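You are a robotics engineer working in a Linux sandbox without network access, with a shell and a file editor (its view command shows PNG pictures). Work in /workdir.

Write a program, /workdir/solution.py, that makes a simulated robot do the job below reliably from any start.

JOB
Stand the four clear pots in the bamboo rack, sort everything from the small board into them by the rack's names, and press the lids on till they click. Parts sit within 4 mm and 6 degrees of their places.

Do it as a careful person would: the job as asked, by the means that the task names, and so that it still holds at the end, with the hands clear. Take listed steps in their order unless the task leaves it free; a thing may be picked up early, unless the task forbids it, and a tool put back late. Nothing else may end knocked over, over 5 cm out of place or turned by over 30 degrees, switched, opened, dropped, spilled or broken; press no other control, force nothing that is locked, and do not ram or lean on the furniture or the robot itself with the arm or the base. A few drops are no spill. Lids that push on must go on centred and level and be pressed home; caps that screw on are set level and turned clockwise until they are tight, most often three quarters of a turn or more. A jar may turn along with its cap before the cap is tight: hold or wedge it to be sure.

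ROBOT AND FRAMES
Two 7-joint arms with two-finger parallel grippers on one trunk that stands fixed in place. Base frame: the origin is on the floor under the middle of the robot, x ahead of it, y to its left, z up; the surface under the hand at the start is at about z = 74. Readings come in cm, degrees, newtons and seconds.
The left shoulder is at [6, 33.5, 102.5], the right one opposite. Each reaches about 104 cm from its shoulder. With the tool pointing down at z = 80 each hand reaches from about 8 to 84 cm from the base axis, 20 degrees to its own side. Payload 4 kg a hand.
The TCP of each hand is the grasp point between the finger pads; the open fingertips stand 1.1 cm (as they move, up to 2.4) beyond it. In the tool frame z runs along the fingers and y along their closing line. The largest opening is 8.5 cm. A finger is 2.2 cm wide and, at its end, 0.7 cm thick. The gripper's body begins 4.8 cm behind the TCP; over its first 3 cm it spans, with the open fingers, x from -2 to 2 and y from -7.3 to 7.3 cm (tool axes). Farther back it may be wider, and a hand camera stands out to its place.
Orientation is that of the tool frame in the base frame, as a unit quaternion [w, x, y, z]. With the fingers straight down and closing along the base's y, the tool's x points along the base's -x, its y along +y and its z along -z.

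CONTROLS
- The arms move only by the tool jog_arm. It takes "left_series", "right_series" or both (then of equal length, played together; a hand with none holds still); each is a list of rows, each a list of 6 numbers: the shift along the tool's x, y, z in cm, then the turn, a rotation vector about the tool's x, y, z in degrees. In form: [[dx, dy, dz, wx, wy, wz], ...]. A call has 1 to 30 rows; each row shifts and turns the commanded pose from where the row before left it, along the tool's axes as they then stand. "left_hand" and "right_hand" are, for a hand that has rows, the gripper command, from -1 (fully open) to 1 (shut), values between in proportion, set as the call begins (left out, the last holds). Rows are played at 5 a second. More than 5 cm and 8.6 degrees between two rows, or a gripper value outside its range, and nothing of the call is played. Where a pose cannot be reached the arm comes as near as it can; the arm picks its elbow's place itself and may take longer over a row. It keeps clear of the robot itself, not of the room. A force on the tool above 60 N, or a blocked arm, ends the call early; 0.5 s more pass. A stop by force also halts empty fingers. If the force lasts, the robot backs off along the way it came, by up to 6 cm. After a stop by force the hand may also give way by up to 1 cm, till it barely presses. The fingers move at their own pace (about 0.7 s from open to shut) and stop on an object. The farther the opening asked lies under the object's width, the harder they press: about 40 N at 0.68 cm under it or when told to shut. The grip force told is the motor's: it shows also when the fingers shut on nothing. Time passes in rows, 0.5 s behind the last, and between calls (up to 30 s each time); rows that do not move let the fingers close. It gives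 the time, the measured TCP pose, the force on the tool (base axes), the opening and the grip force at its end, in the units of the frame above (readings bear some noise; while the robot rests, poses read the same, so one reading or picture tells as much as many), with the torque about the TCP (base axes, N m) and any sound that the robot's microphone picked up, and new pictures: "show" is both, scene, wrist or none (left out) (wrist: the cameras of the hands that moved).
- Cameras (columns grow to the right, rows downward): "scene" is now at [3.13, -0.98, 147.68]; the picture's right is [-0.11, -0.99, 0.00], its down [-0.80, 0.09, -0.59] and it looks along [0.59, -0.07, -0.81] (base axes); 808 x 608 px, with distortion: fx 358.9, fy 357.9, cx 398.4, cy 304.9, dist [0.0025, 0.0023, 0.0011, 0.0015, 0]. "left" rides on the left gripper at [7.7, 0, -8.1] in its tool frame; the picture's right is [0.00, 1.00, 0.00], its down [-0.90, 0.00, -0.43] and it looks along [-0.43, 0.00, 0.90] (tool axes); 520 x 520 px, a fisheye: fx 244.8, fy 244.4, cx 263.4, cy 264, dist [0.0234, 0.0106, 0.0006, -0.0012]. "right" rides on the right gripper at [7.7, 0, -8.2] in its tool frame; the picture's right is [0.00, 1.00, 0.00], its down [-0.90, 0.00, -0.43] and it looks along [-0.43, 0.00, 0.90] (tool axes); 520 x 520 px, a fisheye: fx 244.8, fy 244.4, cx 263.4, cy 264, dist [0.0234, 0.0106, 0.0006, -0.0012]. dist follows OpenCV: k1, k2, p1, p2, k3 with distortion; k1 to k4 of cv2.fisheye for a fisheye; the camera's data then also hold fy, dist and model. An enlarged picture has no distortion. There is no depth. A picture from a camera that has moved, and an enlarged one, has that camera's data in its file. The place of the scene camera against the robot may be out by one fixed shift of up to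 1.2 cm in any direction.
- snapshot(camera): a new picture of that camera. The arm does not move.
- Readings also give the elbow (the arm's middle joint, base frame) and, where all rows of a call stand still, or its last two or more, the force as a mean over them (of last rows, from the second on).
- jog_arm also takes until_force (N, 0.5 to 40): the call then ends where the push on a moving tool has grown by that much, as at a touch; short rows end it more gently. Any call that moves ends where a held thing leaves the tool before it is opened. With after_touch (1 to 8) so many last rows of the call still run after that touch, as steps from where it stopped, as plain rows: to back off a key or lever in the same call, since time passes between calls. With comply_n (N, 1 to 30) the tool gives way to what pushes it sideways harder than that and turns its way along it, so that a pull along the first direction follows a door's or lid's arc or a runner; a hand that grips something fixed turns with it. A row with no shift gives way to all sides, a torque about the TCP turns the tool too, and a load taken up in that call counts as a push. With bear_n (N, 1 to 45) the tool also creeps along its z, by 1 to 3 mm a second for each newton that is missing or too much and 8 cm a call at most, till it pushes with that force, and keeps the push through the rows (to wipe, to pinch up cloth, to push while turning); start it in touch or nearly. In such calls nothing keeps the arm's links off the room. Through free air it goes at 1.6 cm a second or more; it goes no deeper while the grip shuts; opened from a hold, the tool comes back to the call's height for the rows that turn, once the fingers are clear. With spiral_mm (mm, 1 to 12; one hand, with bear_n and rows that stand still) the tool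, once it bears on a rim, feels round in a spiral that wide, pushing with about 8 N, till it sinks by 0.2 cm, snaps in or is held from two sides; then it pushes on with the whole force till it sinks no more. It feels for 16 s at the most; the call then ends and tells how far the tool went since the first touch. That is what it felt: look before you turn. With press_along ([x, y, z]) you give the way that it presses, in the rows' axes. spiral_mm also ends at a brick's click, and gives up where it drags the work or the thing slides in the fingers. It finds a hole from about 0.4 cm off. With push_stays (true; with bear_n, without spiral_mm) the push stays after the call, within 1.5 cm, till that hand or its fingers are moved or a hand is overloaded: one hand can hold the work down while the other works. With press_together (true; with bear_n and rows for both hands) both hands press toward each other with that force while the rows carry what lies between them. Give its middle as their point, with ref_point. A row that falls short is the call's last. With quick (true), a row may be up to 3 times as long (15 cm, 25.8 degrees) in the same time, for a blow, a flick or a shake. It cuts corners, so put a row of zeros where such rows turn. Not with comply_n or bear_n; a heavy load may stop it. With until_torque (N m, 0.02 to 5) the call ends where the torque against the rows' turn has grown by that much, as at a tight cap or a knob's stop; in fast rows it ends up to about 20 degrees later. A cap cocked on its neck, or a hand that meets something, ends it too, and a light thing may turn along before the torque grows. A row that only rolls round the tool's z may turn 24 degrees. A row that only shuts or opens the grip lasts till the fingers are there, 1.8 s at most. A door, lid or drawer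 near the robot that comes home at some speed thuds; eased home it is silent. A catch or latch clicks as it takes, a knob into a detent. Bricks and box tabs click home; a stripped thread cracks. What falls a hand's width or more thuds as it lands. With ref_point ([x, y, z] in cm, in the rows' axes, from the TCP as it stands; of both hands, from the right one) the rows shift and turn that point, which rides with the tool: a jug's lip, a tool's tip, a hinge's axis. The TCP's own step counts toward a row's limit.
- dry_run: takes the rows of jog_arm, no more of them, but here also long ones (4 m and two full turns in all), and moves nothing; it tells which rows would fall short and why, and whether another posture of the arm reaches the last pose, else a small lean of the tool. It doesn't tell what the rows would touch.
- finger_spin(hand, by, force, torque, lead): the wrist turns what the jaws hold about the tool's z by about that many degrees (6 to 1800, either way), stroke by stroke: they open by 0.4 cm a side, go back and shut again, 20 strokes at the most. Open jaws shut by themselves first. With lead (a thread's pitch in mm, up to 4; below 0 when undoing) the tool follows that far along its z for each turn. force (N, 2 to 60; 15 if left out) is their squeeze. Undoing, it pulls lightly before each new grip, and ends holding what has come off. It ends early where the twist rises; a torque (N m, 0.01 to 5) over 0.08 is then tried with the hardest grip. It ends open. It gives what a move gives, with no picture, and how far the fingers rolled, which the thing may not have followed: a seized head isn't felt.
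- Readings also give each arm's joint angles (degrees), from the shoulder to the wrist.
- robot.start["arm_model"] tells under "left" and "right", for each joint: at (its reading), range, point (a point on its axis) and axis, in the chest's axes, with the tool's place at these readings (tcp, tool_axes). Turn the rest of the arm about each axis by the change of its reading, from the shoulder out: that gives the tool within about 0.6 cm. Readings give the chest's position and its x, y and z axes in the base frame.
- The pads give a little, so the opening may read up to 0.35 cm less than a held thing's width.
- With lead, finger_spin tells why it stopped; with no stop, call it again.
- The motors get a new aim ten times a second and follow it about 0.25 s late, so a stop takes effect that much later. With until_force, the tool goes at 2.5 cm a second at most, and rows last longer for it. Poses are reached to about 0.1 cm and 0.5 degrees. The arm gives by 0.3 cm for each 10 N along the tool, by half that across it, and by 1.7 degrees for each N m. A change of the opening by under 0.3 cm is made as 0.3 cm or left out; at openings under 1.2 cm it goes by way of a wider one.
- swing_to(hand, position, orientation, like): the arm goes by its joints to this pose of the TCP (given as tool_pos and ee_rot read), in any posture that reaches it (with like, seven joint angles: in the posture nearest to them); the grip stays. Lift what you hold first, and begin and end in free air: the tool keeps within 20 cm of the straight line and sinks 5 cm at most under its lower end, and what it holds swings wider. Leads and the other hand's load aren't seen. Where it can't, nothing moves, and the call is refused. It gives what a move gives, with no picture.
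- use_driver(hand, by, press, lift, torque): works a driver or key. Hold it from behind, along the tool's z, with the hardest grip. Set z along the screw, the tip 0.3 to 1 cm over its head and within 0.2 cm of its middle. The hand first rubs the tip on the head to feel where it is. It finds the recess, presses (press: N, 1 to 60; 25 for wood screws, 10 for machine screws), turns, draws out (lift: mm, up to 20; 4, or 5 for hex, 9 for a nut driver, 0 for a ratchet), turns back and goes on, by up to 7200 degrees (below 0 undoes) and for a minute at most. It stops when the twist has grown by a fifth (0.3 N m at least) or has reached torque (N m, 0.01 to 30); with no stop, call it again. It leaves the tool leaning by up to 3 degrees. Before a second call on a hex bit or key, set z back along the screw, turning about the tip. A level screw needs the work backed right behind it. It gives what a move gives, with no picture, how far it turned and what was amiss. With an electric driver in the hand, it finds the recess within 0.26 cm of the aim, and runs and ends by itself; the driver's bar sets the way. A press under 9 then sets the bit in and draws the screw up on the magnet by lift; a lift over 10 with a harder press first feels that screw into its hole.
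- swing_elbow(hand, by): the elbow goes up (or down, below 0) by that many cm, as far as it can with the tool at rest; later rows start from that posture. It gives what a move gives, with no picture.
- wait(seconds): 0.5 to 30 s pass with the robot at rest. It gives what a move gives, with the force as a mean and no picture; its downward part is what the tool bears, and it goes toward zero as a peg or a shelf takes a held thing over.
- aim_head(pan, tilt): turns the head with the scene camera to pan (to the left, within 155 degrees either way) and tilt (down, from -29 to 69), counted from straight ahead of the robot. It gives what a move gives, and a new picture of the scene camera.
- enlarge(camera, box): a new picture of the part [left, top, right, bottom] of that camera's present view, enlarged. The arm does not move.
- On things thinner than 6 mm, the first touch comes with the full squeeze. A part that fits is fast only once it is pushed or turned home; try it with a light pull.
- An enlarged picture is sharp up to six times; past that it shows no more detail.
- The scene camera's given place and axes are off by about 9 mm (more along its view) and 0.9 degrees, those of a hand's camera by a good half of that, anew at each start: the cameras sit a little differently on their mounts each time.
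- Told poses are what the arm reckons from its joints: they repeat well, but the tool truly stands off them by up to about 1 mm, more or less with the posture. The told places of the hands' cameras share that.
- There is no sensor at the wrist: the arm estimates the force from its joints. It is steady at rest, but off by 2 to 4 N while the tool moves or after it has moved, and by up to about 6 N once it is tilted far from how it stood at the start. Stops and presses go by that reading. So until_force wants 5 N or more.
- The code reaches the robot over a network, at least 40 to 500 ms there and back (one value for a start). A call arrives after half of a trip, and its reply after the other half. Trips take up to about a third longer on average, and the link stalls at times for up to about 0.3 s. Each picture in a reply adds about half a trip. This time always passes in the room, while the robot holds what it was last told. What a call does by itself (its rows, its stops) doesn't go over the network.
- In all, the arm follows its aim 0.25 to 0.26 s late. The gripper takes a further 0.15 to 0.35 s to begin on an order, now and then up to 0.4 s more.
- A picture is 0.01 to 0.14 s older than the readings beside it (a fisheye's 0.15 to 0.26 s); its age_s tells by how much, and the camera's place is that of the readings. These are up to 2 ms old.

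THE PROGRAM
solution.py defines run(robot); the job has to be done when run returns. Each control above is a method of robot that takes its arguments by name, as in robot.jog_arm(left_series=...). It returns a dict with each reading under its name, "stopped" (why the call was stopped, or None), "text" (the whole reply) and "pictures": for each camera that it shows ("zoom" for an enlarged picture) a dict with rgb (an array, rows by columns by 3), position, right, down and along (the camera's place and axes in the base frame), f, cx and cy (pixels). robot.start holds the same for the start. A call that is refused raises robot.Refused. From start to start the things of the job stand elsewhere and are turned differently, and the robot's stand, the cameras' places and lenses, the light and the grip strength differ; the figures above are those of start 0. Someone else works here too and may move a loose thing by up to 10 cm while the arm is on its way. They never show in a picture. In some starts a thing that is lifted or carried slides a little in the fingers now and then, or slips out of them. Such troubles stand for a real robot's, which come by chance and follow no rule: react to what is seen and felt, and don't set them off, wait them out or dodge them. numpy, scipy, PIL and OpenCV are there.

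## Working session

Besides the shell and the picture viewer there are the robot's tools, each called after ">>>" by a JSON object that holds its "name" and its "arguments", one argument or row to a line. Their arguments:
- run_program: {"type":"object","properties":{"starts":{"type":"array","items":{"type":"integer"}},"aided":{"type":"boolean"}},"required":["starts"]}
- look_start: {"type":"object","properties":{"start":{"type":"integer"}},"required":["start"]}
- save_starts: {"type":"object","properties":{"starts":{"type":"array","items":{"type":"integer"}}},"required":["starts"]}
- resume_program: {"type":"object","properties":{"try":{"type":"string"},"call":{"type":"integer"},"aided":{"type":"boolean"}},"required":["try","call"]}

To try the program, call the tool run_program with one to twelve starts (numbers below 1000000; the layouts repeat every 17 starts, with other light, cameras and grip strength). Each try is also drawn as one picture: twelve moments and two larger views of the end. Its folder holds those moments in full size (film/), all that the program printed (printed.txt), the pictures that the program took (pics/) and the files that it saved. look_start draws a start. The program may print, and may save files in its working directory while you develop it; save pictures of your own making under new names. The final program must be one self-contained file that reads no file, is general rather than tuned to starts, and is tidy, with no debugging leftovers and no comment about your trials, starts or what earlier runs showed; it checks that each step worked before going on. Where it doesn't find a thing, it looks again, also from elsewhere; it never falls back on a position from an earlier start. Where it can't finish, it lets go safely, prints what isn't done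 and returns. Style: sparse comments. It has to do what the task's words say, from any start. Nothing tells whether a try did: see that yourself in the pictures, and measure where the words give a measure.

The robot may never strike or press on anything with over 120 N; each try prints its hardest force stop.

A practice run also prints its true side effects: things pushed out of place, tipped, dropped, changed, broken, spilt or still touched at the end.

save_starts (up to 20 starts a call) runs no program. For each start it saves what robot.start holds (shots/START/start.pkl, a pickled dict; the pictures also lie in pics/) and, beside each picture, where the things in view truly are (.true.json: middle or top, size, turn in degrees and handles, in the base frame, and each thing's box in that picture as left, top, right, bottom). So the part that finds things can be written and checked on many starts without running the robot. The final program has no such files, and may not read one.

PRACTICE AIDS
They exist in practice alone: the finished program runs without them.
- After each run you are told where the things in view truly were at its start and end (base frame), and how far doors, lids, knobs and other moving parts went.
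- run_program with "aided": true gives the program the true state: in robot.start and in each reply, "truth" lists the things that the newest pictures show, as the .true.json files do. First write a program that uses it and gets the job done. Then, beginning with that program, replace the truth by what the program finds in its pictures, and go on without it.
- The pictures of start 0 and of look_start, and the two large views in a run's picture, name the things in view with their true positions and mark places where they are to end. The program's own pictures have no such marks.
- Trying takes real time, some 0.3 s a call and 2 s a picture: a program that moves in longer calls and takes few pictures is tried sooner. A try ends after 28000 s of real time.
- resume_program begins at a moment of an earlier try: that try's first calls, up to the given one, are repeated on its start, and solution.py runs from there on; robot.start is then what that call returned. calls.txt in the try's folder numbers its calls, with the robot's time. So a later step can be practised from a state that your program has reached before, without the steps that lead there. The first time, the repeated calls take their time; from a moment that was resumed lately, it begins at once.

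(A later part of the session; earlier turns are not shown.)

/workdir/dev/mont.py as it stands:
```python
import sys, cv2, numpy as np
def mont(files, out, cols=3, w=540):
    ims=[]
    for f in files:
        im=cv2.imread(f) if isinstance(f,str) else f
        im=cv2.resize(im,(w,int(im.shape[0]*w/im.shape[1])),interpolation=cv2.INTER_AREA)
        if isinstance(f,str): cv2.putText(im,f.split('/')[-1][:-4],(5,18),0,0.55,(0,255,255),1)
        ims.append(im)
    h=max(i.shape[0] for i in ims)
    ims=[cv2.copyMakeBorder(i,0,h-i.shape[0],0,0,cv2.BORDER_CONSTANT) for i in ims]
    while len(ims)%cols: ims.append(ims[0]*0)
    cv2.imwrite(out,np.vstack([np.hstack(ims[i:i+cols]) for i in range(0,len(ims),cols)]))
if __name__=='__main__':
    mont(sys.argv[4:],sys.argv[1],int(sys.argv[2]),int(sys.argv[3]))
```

>>> {"name": "run_program", "arguments": {
  "starts": [0,11,12],
  "aided": true
}}

```text
start 0: the program ran to its end; ended at 39 s after 25 calls; force stops 0; side effects: none; picture: runs/010_start0/film.png
truly, at the start (base frame, cm): bamboo prep rack middle [60.9, -12.9, 75.0], turned -80.0 degrees; prep pot middle [42.0, 6.4, 76.7], turned -80.0 degrees; prep pot middle [44.5, -7.8, 76.7], turned -178.0 degrees; prep pot middle [43.0, -19.6, 76.7], turned 93.0 degrees; prep pot middle [40.0, -31.6, 76.7], turned 3.0 degrees; small peeled onion middle [64.5, 30.3, 75.6], turned 104.0 degrees; small peeled onion middle [43.8, 37.2, 75.6], turned 28.0 degrees; small peeled onion middle [60.0, 9.9, 75.5], turned 70.0 degrees; small jalapeno middle [57.0, 35.8, 75.1], turned -157.0 degrees; small jalapeno middle [54.0, 22.7, 76.4], turned 123.0 degrees; thyme bunch middle [38.4, 29.8, 74.9], turned -142.0 degrees; scallion bunch middle [39.8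, 19.2, 76.4], turned -26.0 degrees; prep pot lid middle [45.3, -45.3, 75.6], turned -107.0 degrees; prep pot lid middle [61.9, -44.3, 75.6], turned 74.0 degrees; prep pot lid middle [76.1, -45.3, 75.6], turned 167.0 degrees; prep pot lid middle [85.2, 21.9, 75.6], turned -103.0 degrees
truly, at the end (base frame, cm): bamboo prep rack middle [60.9, -12.9, 75.0], turned -80.0 degrees; prep pot middle [42.0, 6.4, 76.7], turned -80.0 degrees; prep pot middle [44.5, -7.8, 76.7], turned -178.0 degrees; prep pot middle [43.0, -19.6, 76.7], turned 93.0 degrees; prep pot middle [40.0, -31.6, 76.7], turned 3.0 degrees; small peeled onion middle [64.5, 30.3, 75.6], turned 104.0 degrees; small peeled onion middle [43.8, 37.2, 75.6], turned 28.0 degrees; small peeled onion middle [60.0, 9.9, 75.5], turned 70.0 degrees; small jalapeno middle [57.0, 35.8, 75.1], turned -157.0 degrees; small jalapeno middle [54.0, 22.7, 76.4], turned 123.0 degrees; thyme bunch middle [38.4, 29.8, 74.9], turned -142.0 degrees; scallion bunch middle [39.8, 19.2, 76.4], turned -26.0 degrees; prep pot lid middle [45.3, -45.3, 75.6], turned -107.0 degrees; prep pot lid middle [61.9, -44.3, 75.6], turned 74.0 degrees; prep pot lid middle [76.1, -45.3, 75.6], turned 167.0 degrees; prep pot lid middle [85.2, 21.9, 75.6], turned -103.0 degrees
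[-24.4, 20.9, -12.4, 67.6, 4.3, 92.1, 143.1] [10.0, 23.8, 19.7, 61.8, -7.6, 95.7, 142.4]
[-24.5, 20.8, -13.1, 67.7, 5.1, 92.0, 142.5]
[13.2, 23.6, 25.0, 62.5, -9.8, 95.5, 144.2]

start 11: the program ran to its end; ended at 51 s after 25 calls; force stops 0; side effects: none; picture: runs/010_start11/film.png
truly, at the start (base frame, cm): bamboo prep rack middle [57.6, -12.7, 75.0], turned -92.0 degrees; prep pot middle [43.5, 6.2, 76.7], turned -90.0 degrees; prep pot middle [42.2, -6.8, 76.7], turned -88.0 degrees; prep pot middle [43.5, -18.2, 76.7], turned -90.0 degrees; prep pot middle [40.9, -30.0, 76.7], turned -23.0 degrees; small peeled onion middle [66.1, 36.0, 75.6], turned -51.0 degrees; small peeled onion middle [59.2, 30.8, 77.0], turned -16.0 degrees; small peeled onion middle [69.3, 6.2, 75.6], turned 93.0 degrees; small jalapeno middle [54.8, 37.9, 74.8], turned -115.0 degrees; small jalapeno middle [54.2, 11.4, 75.1], turned -45.0 degrees; thyme bunch middle [43.3, 35.5, 75.5], turned 14.0 degrees; scallion bunch middle [42.9, 18.1, 76.4], turned -128.0 degrees; prep pot lid middle [42.1, -45.8, 75.6], turned 121.0 degrees; prep pot lid middle [55.6, -42.2, 75.6], turned -85.0 degrees; prep pot lid middle [69.0, -44.0, 75.6], turned -38.0 degrees; prep pot lid middle [70.3, 18.3, 75.6], turned -129.0 degrees
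truly, at the end (base frame, cm): bamboo prep rack middle [57.6, -12.7, 75.0], turned -92.0 degrees; prep pot middle [43.5, 6.2, 76.7], turned -90.0 degrees; prep pot middle [42.2, -6.8, 76.7], turned -88.0 degrees; prep pot middle [43.5, -18.2, 76.7], turned -90.0 degrees; prep pot middle [40.9, -30.0, 76.7], turned -23.0 degrees; small peeled onion middle [66.1, 36.0, 75.6], turned -51.0 degrees; small peeled onion middle [59.2, 30.8, 77.0], turned -16.0 degrees; small peeled onion middle [69.3, 6.2, 75.6], turned 93.0 degrees; small jalapeno middle [54.8, 37.9, 74.8], turned -115.0 degrees; small jalapeno middle [54.2, 11.4, 75.1], turned -45.0 degrees; thyme bunch middle [43.3, 35.5, 75.5], turned 14.0 degrees; scallion bunch middle [42.9, 18.1, 76.4], turned -128.0 degrees; prep pot lid middle [42.1, -45.8, 75.6], turned 121.0 degrees; prep pot lid middle [55.6, -42.2, 75.6], turned -85.0 degrees; prep pot lid middle [69.0, -44.0, 75.6], turned -38.0 degrees; prep pot lid middle [70.3, 18.3, 75.6], turned -129.0 degrees
[-24.5, 20.9, -12.5, 67.5, 4.5, 92.2, 143.0] [9.8, 23.6, 19.5, 61.9, -7.8, 95.7, 142.7]
[-24.7, 20.9, -13.2, 67.4, 4.9, 92.3, 142.6]
[12.6, 24.1, 24.3, 61.8, -9.5, 96.2, 143.6]

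start 12: the program ran to its end; ended at 41 s after 25 calls; force stops 0; side effects: none; picture: runs/010_start12/film.png
truly, at the start (base frame, cm): bamboo prep rack middle [73.7, -4.9, 75.0], turned -91.0 degrees; prep pot middle [53.0, 11.2, 76.7], turned -86.0 degrees; prep pot middle [55.5, -1.2, 76.7], turned -88.0 degrees; prep pot middle [58.3, -13.7, 76.7], turned 178.0 degrees; prep pot middle [53.5, -28.2, 76.7], turned -83.0 degrees; small peeled onion middle [59.4, 42.0, 75.6], turned -163.0 degrees; small peeled onion middle [63.0, 35.3, 77.0], turned 24.0 degrees; small peeled onion middle [67.9, 21.7, 77.0], turned -10.0 degrees; small jalapeno middle [78.3, 39.4, 75.0], turned -156.0 degrees; small jalapeno middle [60.2, 28.5, 76.4], turned -73.0 degrees; thyme bunch middle [50.0, 31.8, 76.3], turned -67.0 degrees; scallion bunch middle [51.1, 22.0, 76.4], turned 174.0 degrees; prep pot lid middle [53.2, -44.2, 75.6], turned -125.0 degrees; prep pot lid middle [68.0, -35.4, 75.6], turned 46.0 degrees; prep pot lid middle [86.9, -37.4, 75.6], turned 26.0 degrees; prep pot lid middle [85.7, 25.6, 75.6], turned 131.0 degrees
truly, at the end (base frame, cm): bamboo prep rack middle [73.7, -4.9, 75.0], turned -91.0 degrees; prep pot middle [53.0, 11.2, 76.7], turned -86.0 degrees; prep pot middle [55.5, -1.2, 76.7], turned -88.0 degrees; prep pot middle [58.3, -13.7, 76.7], turned 178.0 degrees; prep pot middle [53.5, -28.2, 76.7], turned -83.0 degrees; small peeled onion middle [59.4, 42.0, 75.6], turned -163.0 degrees; small peeled onion middle [63.0, 35.3, 77.0], turned 24.0 degrees; small peeled onion middle [67.9, 21.7, 77.0], turned -10.0 degrees; small jalapeno middle [78.3, 39.4, 75.0], turned -156.0 degrees; small jalapeno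 middle [60.2, 28.5, 76.4], turned -73.0 degrees; thyme bunch middle [50.0, 31.8, 76.3], turned -67.0 degrees; scallion bunch middle [51.1, 22.0, 76.4], turned 174.0 degrees; prep pot lid middle [53.2, -44.2, 75.6], turned -125.0 degrees; prep pot lid middle [68.0, -35.4, 75.6], turned 46.0 degrees; prep pot lid middle [86.9, -37.4, 75.6], turned 26.0 degrees; prep pot lid middle [85.7, 25.6, 75.6], turned 131.0 degrees
[-24.3, 20.7, -12.0, 67.8, 4.1, 91.8, 143.4] [10.8, 23.8, 21.2, 61.7, -8.5, 96.0, 142.9]
[-24.6, 21.2, -13.7, 66.8, 5.4, 92.7, 142.2]
[12.2, 23.8, 23.6, 61.9, -9.3, 95.8, 143.6]
```

```bash
cd /workdir; python3 dev/mont.py dev/m0.png 3 520 $(ls runs/010_start11/pics/*zoom.png) ; python3 dev/mont.py dev/m1.png 4 390 $(ls runs/010_start11/pics/*left.png | tail -4) $(ls runs/010_start11/pics/*right.png | tail -4); python3 -c "
import cv2,numpy as np
a=cv2.imread('dev/m0.png');b=cv2.imread('dev/m1.png');cv2.imwrite('dev/m0.png',np.vstack([a,b]))"; cat runs/010_start11/pics/*zoom.json
```

```text
{"position": [3.7, -0.01, 148.3], "right": [-0.0016, -1.0, 0.0], "down": [-0.766, 0.0012, -0.6429], "along": [0.6429, -0.001, -0.766], "f": 995.5, "cx": 828.3, "cy": 209.3, "age_s": 0.037}{"position": [3.7, -0.01, 148.3], "right": [-0.0016, -1.0, 0.0], "down": [-0.766, 0.0012, -0.6429], "along": [0.6429, -0.001, -0.766], "f": 996.3, "cx": 337.9, "cy": 209.0, "age_s": 0.034}{"position": [3.7, -0.01, 148.3], "right": [-0.0016, -1.0, 0.0], "down": [-0.766, 0.0012, -0.6429], "along": [0.6429, -0.001, -0.766], "f": 997.1, "cx": -123.5, "cy": 209.0, "age_s": 0.031}
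```

View /workdir/dev/m0.png

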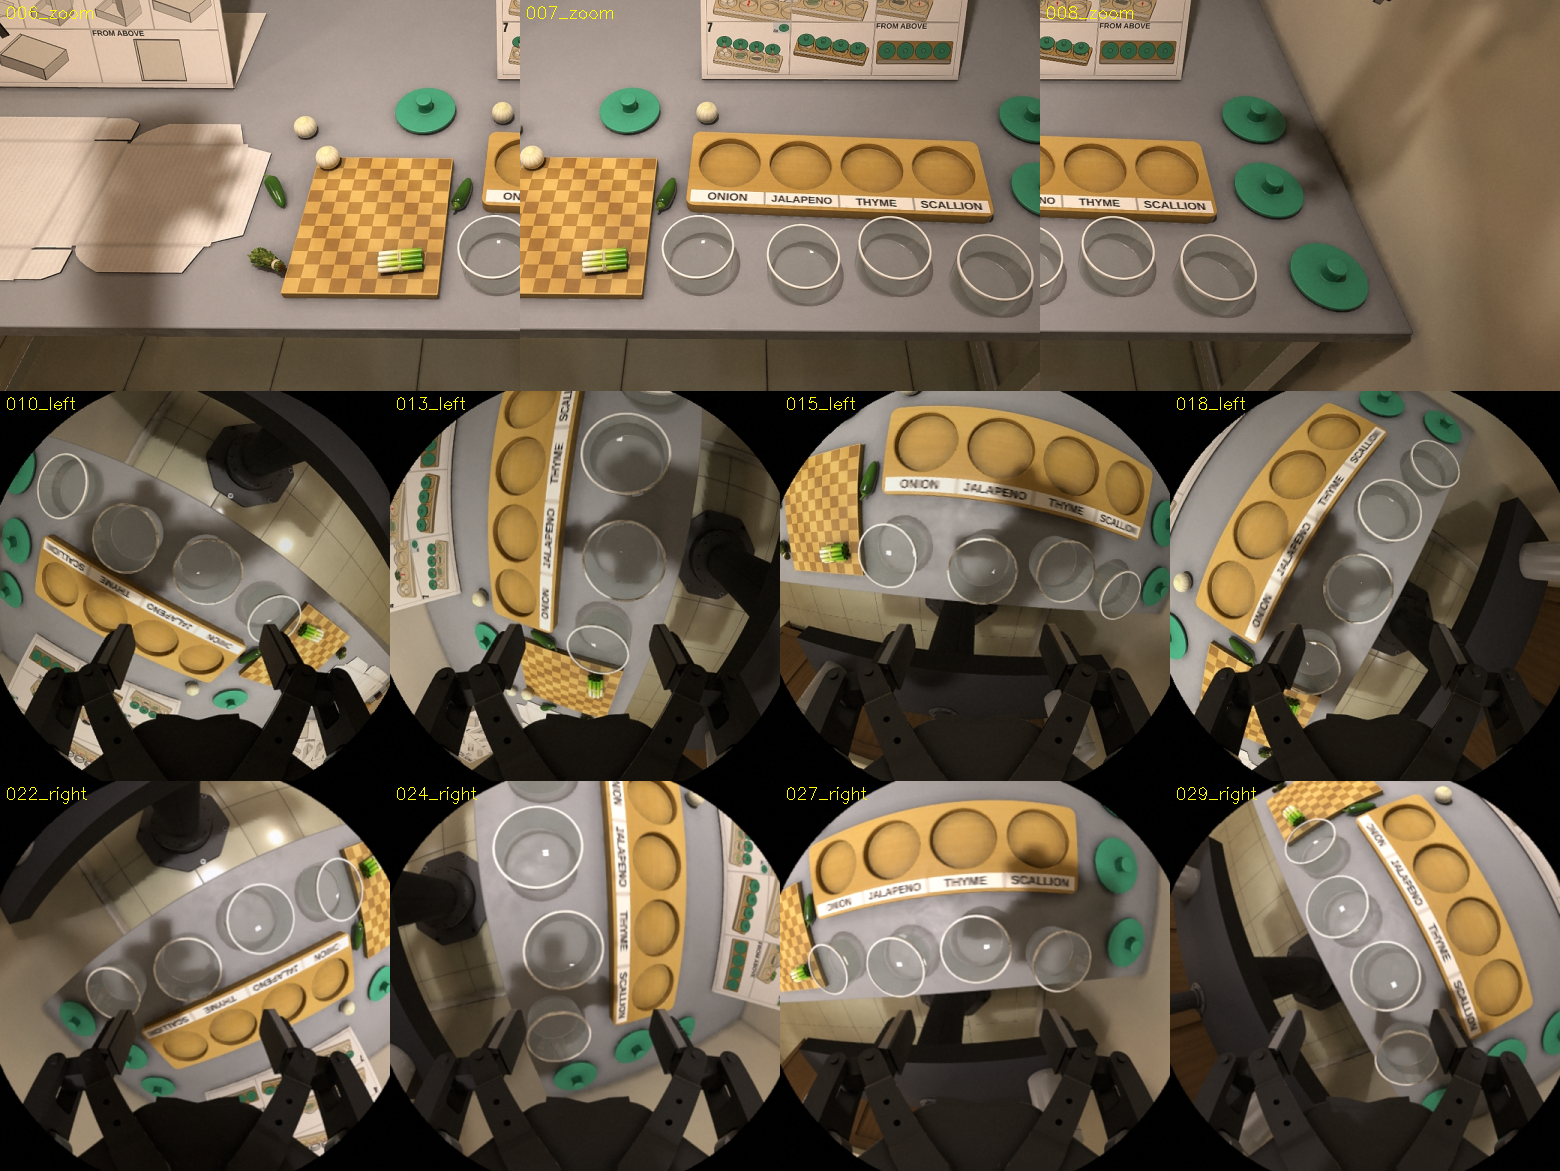

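```bash
cd /workdir && ls . dev dev/parts runs && cat dev/parts/10_head.py && cat dev/base.py && cat dev/e4.py
```

```text
.:
dev
pics
runs
shots
solution.py
start0

dev:
base.py
cam.py
e1.py
e2.py
e3.py
e4.py
kin_test.py
m0.png
m1.png
mont.py
parts

dev/parts:
10_head.py

runs:
002_start0
003_start11
004_start0
005_start0
006_start0
008_start0
009_start0
010_start0
010_start11
010_start12
"""Stand four pots in the rack, sort the vegetables into them by name, and press the lids on.

Lengths are in cm and angles in degrees, in the robot's base frame unless said otherwise.
"""
from dataclasses import dataclass, field, replace
from itertools import combinations, product

import cv2
import numpy as np
from numpy.linalg import norm
from scipy import ndimage, optimize

HANDS = ("left", "right")
SIDE = {"left": 1, "right": -1}
UP = np.array([0.0, 0.0, 1.0])
FINGERS_DOWN = np.diag([-1.0, 1.0, -1.0])
FULL_OPENING = 8.5
STILL = [0.0] * 6

RACK_HALF = (21.0, 6.6)
RACK_HEIGHT = 2.0
WELL_ALONG = (-15.3, -5.1, 5.1, 15.3)
WELL_BACK = 1.1
WELL_FLOOR = 0.6
STRIP_HALF, STRIP_FRONT, STRIP_BACK = 20.5, -6.05, -4.05
BOARD_HALF = (11.0, 10.0)
BOARD_HEIGHT = 1.4
RIM_RADIUS, RIM_HEIGHT = 4.42, 5.28
POT_FLOOR = 0.4
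POT_TAPER = 3.0
LID_RADIUS, LID_EDGE, LID_TOP = 4.7, 0.85, 1.1
KNOB_RADIUS, KNOB_TOP = 1.2, 3.3
PLUG_DEPTH = 0.6


class Setback(Exception):
    """A step did not work out; look again and choose anew."""


# ---------------------------------------------------------------- geometry

def unit(v):
    return v / np.maximum(norm(v, axis=-1, keepdims=True), 1e-9)


def turn(rotation_vector):
    return cv2.Rodrigues(np.radians(np.asarray(rotation_vector, float)))[0]


def turn_vector(rotation):
    return np.degrees(cv2.Rodrigues(np.ascontiguousarray(rotation))[0].ravel())


def about_z(angle):
    return turn([0, 0, angle])


def heading(angle):
    return np.array([np.cos(np.radians(angle)), np.sin(np.radians(angle)), 0.0])


def bearing(v):
    return np.degrees(np.arctan2(v[1], v[0]))


def wrap(angle, span=360):
    return (angle + span / 2) % span - span / 2


def angle_between(a, b):
    return np.degrees(np.arccos(np.clip(unit(a) @ unit(b), -1, 1)))


def align(a, b):
    """The smallest rotation that takes direction a to direction b."""
    return turn(unit(np.cross(a, b)) * angle_between(a, b))


def at_height(p, z):
    return np.array([p[0], p[1], z])


def flat_distance(a, b):
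    return float(norm(np.asarray(a)[:2] - np.asarray(b)[:2]))


def ring(count):
    a = np.linspace(0, 2 * np.pi, count, endpoint=False)
    return np.c_[np.cos(a), np.sin(a), np.zeros(count)]


@dataclass
class Pose:
    p: np.ndarray
    R: np.ndarray = field(default_factory=lambda: np.eye(3))

    def __matmul__(self, other):
        if isinstance(other, Pose):
            return Pose(self.p + self.R @ other.p, self.R @ other.R)
        return self.p + np.asarray(other, float) @ self.R.T

    def inverse(self):
        return Pose(-self.R.T @ self.p, self.R.T)

    def shifted(self, by):
        return Pose(self.p + by, self.R)

    def raised_to(self, z):
        return Pose(at_height(self.p, max(z, self.p[2])), self.R)

    def nudged(self, x):
        """Shifted by x[:3] and turned by x[3:], both in the outer frame."""
        return Pose(self.p + x[:3], turn(x[3:6]) @ self.R)

    @property
    def axis(self):
        return self.R[:, 2]

    @property
    def tilt(self):
        return angle_between(self.axis, UP)


def tool_pose(p, yaw, pointing=-UP):
    return Pose(np.asarray(p, float), align(-UP, pointing) @ about_z(yaw) @ FINGERS_DOWN)


def yaw_and_lean(R):
    upright = align(R[:, 2], -UP) @ R
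    yaw = bearing(-upright[:, 0])
    return yaw, turn_vector(about_z(-yaw) @ R @ FINGERS_DOWN)


def to_quaternion(R):
    v = np.radians(turn_vector(R))
    return [float(np.cos(norm(v) / 2))] + (unit(v) * np.sin(norm(v) / 2)).tolist()


def from_quaternion(q):
    v = np.array(q[1:], float)
    return turn(unit(v) * np.degrees(2 * np.arctan2(norm(v), q[0])))
import numpy as np, cv2, pickle
from scipy.spatial.transform import Rotation as Rot
np.set_printoptions(precision=2, suppress=True, linewidth=160)
DOWN = np.diag([-1.0, 1.0, -1.0])
def rz(a): return Rot.from_euler('z', a, degrees=True).as_matrix()
def ry(a): return Rot.from_euler('y', a, degrees=True).as_matrix()
def rx(a): return Rot.from_euler('x', a, degrees=True).as_matrix()
def down(yaw=0, lean=0): return rz(yaw) @ ry(-lean) @ DOWN
def quat(R):
    q = Rot.from_matrix(R).as_quat(); return [float(q[3]), float(q[0]), float(q[1]), float(q[2])]
def cmd(w): return float(np.clip(1 - 2 * w / 8.5, -1, 1))
class B:
    def __init__(s, robot):
        s.robot = robot; s.r = robot.start; s.log = []
    def pose(s, h):
        q = s.r[h + '_ee_rot']
        return np.array(s.r[h + '_tool_pos'], float), Rot.from_quat([q[1], q[2], q[3], q[0]]).as_matrix()
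    def call(s, name, **k):
        r = getattr(s.robot, name)(**k)
        if 'left_tool_pos' in r: s.r = r
        s.log.append((name, k, {a: ({c: {x: y for x, y in p.items() if x != 'rgb'} for c, p in b.items()} if a == 'pictures' else b) for a, b in r.items()}))
        return r
    def save(s): pickle.dump(s.log, open('log.pkl', 'wb'))
    def rows(s, h, p, R=None, step=4.0, turn=8.0, start=None):
        p0, R0 = start or s.pose(h)
        R = R0 if R is None else R
        p = np.asarray(p, float)
        w = Rot.from_matrix(R0.T @ R).as_rotvec()
        n = int(max(1, np.ceil(np.linalg.norm(p - p0) / step), np.ceil(np.degrees(np.linalg.norm(w)) / turn)))
        out = []
        for i in range(n):
            Ri = R0 @ Rot.from_rotvec(w * i / n).as_matrix()
            out.append([float(v) for v in list(Ri.T @ (p - p0) / n) + list(np.degrees(w) / n)])
        return out
    def go(s, h, p, R=None, w=None, step=4.0, turn=8.0, hold=0, **k):
        rows = s.rows(h, p, R, step, turn) + [[0] * 6] * hold
        if w is not None: k[h + '_hand'] = cmd(w)
        show = k.pop('show', None)
        while rows:
            kk = dict(k)
            if len(rows) <= 30 and show: kk['show'] = show
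            r = s.call('jog_arm', **{h + '_series': rows[:30]}, **kk)
            rows = rows[30:]
            if r['stopped']: break
        return r
    def grip(s, h, w, n=5, **k):
        return s.call('jog_arm', **{h + '_series': [[0] * 6] * n, h + '_hand': cmd(w)}, **k)
    def say(s, h, tag=''):
        r = s.r
        extra = [l for l in r['text'].split('\n') if not any(l.startswith(x) for x in ('t:', 'left_', 'right_', 'chest', 'head pan', 'left joints', 'right joints'))]
        p, R = s.pose(h)
        print(f"[{len(s.log)}] {tag} t={r['t']} p={p} zaxis={R[:,2]} F={r[h+'_wrist_force']} T={r[h+'_wrist_torque']} w={r[h+'_width']} gf={r[h+'_gripper_force']} {'STOP' if r['stopped'] else ''} {[e[:90] for e in extra if not e.startswith('stopped in')]}")
    def project(s, pic, P):
        P = np.atleast_2d(P) - pic['position']
        x, y, z = P @ pic['right'], P @ pic['down'], P @ pic['along']
        if pic.get('model') == 'fisheye':
            r = np.hypot(x, y); th = np.arctan2(r, z); k = pic['dist']
            d = th * (1 + k[0] * th**2 + k[1] * th**4 + k[2] * th**6 + k[3] * th**8) / np.maximum(r, 1e-9)
            return np.c_[pic['cx'] + pic['f'] * x * d, pic['cy'] + pic['fy'] * y * d]
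        return np.c_[pic['cx'] + pic['f'] * x / z, pic['cy'] + pic['f'] * y / z]
    def zoom(s, cam, P, half):
        pic = s.call('snapshot', camera=cam)['pictures'][cam]
        u, v = s.project(pic, P)[0]
        return s.call('enlarge', camera=cam, box=[int(u - half), int(v - half * (0.75 if cam == 'scene' else 1)), int(u + half), int(v + half * (0.75 if cam == 'scene' else 1))])
    def tr(s, name, p):
        ts = [t for t in s.r['truth'] if t['name'] == name]
        if not ts: print('   none'); return
        t = min(ts, key=lambda t: np.linalg.norm(np.array(t['centre'][:2]) - np.array(p[:2])))
        print('   ', t['name'], t['centre'], t['yaw'], t['tilt'], t['foot_top_z']); return t
def run(robot):
    b = B(robot)
    pots = np.array([t['centre'] for t in b.r['truth'] if t['name'] == 'prep pot'])
    mid = pots.mean(0)
    def swing(h, P, like):
        b.call('swing_to', hand=h, position=P.p.tolist(), orientation=to_quaternion(P.R), like=like)
    def go(h, P):
        r = b.go(h, P.p, P.R, hold=1)
        if r['stopped'] or 'out of reach' in r['text']: print('TROUBLE', r['text'])
    park = {'left': tool_pose([50, 46, 112], 50), 'right': tool_pose([54, -34, 113], -45)}
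    swing('left', park['left'], [-25, 22, -10, 68, 4, 90, 140])
    swing('right', tool_pose([50, -22, 110], -45), [28, 20, 15, 72, -5, 88, 125])
    go('right', park['right'])
    print(b.r['left_joint angles'], b.r['right_joint angles'])
    pic = b.call('aim_head', pan=0, tilt=50)['pictures']['scene']
    for y0, y1 in ((12, 54), (-26, 16), (-64, -22)):
        c = b.project(pic, np.array([[x, y, 74] for x in (28, 98) for y in (y0, y1)]))
        b.call('enlarge', camera='scene', box=[int(v) for v in np.r_[c.min(0), c.max(0)]])
    for h, s in SIDE.items():
        for yaw, dy, z, lean in ((30, 4, 93, (0, 0)), (95, 8, 90, (0.3, 0)), (185, 6, 93, (0, 0)), (120, 8, 92, (0, -0.4))):
            R = tool_pose([0, 0, 0], s * yaw, unit(np.array([lean[0], s * lean[1], -1.0])))
            go(h, Pose(at_height(mid, z) + [0, s * dy, 0], R.R))
            b.call('snapshot', camera=h)
        go(h, park[h])
        print(b.r[h + '_joint angles'])
    b.save()
```

```bash
cd /workdir && cat dev/cam.py dev/kin_test.py dev/mont.py && ls runs/010_start0 runs/010_start0/pics
```

```text
import numpy as np, cv2, json, pickle
def project(pic, P):
    P = np.asarray(P,float) - np.array(pic['position'])
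    x, y, z = P @ np.array(pic['right']), P @ np.array(pic['down']), P @ np.array(pic['along'])
    fy=pic.get('fy',pic['f'])
    if pic.get('model') == 'fisheye':
        r = np.hypot(x, y); th = np.arctan2(r, z); k = pic['dist']
        d = th * (1 + k[0] * th**2 + k[1] * th**4 + k[2] * th**6 + k[3] * th**8) / np.maximum(r, 1e-9)
        return np.stack([pic['cx'] + pic['f'] * x * d, pic['cy'] + fy * y * d],-1)
    z=np.maximum(z,1e-3); x,y=x/z,y/z
    if 'dist' in pic:
        k1,k2,p1,p2,k3=pic['dist']; r2=x*x+y*y; g=1+k1*r2+k2*r2**2+k3*r2**3
        x,y=x*g+2*p1*x*y+p2*(r2+2*x*x), y*g+p1*(r2+2*y*y)+2*p2*x*y
    return np.stack([pic['cx'] + pic['f'] * x, pic['cy'] + fy * y],-1)
def load(path):
    p=json.load(open(path[:-4]+'.json')); p['rgb']=cv2.imread(path)[...,::-1].copy(); return p
def ortho(pic,O,U,V,nu,nv):
    g=np.array(O)+np.arange(nu)[None,:,None]*np.array(U)+np.arange(nv)[:,None,None]*np.array(V)
    m=project(pic,g).astype(np.float32)
    return cv2.remap(pic['rgb'],m[...,0],m[...,1],cv2.INTER_LINEAR)
import numpy as np, pickle
from scipy.spatial.transform import Rotation as Rot
np.set_printoptions(precision=1, suppress=True, linewidth=170)
st=pickle.load(open('shots/0/start.pkl','rb'))
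class Kin:
    def __init__(s,m,chest):
        s.at=np.radians(m['at']); s.pt=np.array(m['point'])+chest; s.ax=np.array(m['axis']); s.ax/=np.linalg.norm(s.ax,axis=1)[:,None]
        s.tcp=np.array(m['tcp'])+chest; s.R=Rot.from_matrix(np.array(m['tool_axes']).T).as_matrix(); s.rng=np.radians(m['range'])
    def fk(s,q):
        R=np.eye(3); t=np.zeros(3); P=[];A=[]
        for i in range(7):
            P.append(R@s.pt[i]+t); A.append(R@s.ax[i])
            Ri=Rot.from_rotvec(s.ax[i]*(q[i]-s.at[i])).as_matrix()
            t=t+R@(s.pt[i]-Ri@s.pt[i]); R=R@Ri
        return R@s.tcp+t,R@s.R,np.array(P),np.array(A)
    def step(s,q,p,R,W):
        for _ in range(4):
            p0,R0,P,A=s.fk(q)
            J=np.r_[np.cross(A,p0-P).T/30,A.T]; e=np.r_[(p-p0)/30,Rot.from_matrix(R@R0.T).as_rotvec()]
            q=q+W*(J.T@np.linalg.solve((J*W)@J.T+1e-5*np.eye(6),e))
        return q
K={h:Kin(st['arm_model'][h],np.array(st['chest position'])) for h in ('left','right')}
def pose(r,h):
    q=r[h+'_ee_rot']; return np.array(r[h+'_tool_pos']),Rot.from_quat(q[1:]+q[:1]).as_matrix()
for run in ('005_start0','009_start0'):
    L=pickle.load(open(f'runs/{run}/log.pkl','rb')); last=st if run[2]=='5' else None
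    for n,k,r in L:
        if 'left_tool_pos' not in r: continue
        for h in K:
            if n=='jog_arm' and h+'_series' in k and last and np.abs(k[h+'_series']).sum()>3:
                q=np.radians(last[h+'_joint angles']); p,R=pose(last,h); q0=q
                qa=np.radians(r[h+'_joint angles'])
                out=[]
                for W in (np.ones(7),):
                    q=q0; p,R=pose(last,h)
                    for row in k[h+'_series']:
                        for _ in range(2):
                            p=p+R@np.array(row[:3])/2; R=R@Rot.from_rotvec(np.radians(row[3:])/2).as_matrix(); q=K[h].step(q,p,R,W)
                    out.append(np.degrees(q))
                f=K[h].fk(qa)
                print(h,np.degrees(q0),'->',np.degrees(qa),'model',out[0],'fkerr',(f[0]-pose(r,h)[0])*10,'elb',f[2][3]-r[h+'_elbow'])
        last=r
import sys, cv2, numpy as np
def mont(files, out, cols=3, w=540):
    ims=[]
    for f in files:
        im=cv2.imread(f) if isinstance(f,str) else f
        im=cv2.resize(im,(w,int(im.shape[0]*w/im.shape[1])),interpolation=cv2.INTER_AREA)
        if isinstance(f,str): cv2.putText(im,f.split('/')[-1][:-4],(5,18),0,0.55,(0,255,255),1)
        ims.append(im)
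    h=max(i.shape[0] for i in ims)
    ims=[cv2.copyMakeBorder(i,0,h-i.shape[0],0,0,cv2.BORDER_CONSTANT) for i in ims]
    while len(ims)%cols: ims.append(ims[0]*0)
    cv2.imwrite(out,np.vstack([np.hstack(ims[i:i+cols]) for i in range(0,len(ims),cols)]))
if __name__=='__main__':
    mont(sys.argv[4:],sys.argv[1],int(sys.argv[2]),int(sys.argv[3]))
runs/010_start0:
calls.txt
film
film.png
log.pkl
pics
printed.txt
solution.py

runs/010_start0/pics:
000_left.json
000_left.png
000_right.json
000_right.png
000_scene.json
000_scene.png
005_scene.json
005_scene.png
006_zoom.json
006_zoom.png
007_zoom.json
007_zoom.png
008_zoom.json
008_zoom.png
010_left.json
010_left.png
013_left.json
013_left.png
015_left.json
015_left.png
018_left.json
018_left.png
022_right.json
022_right.png
024_right.json
024_right.png
027_right.json
027_right.png
029_right.json
029_right.png
```

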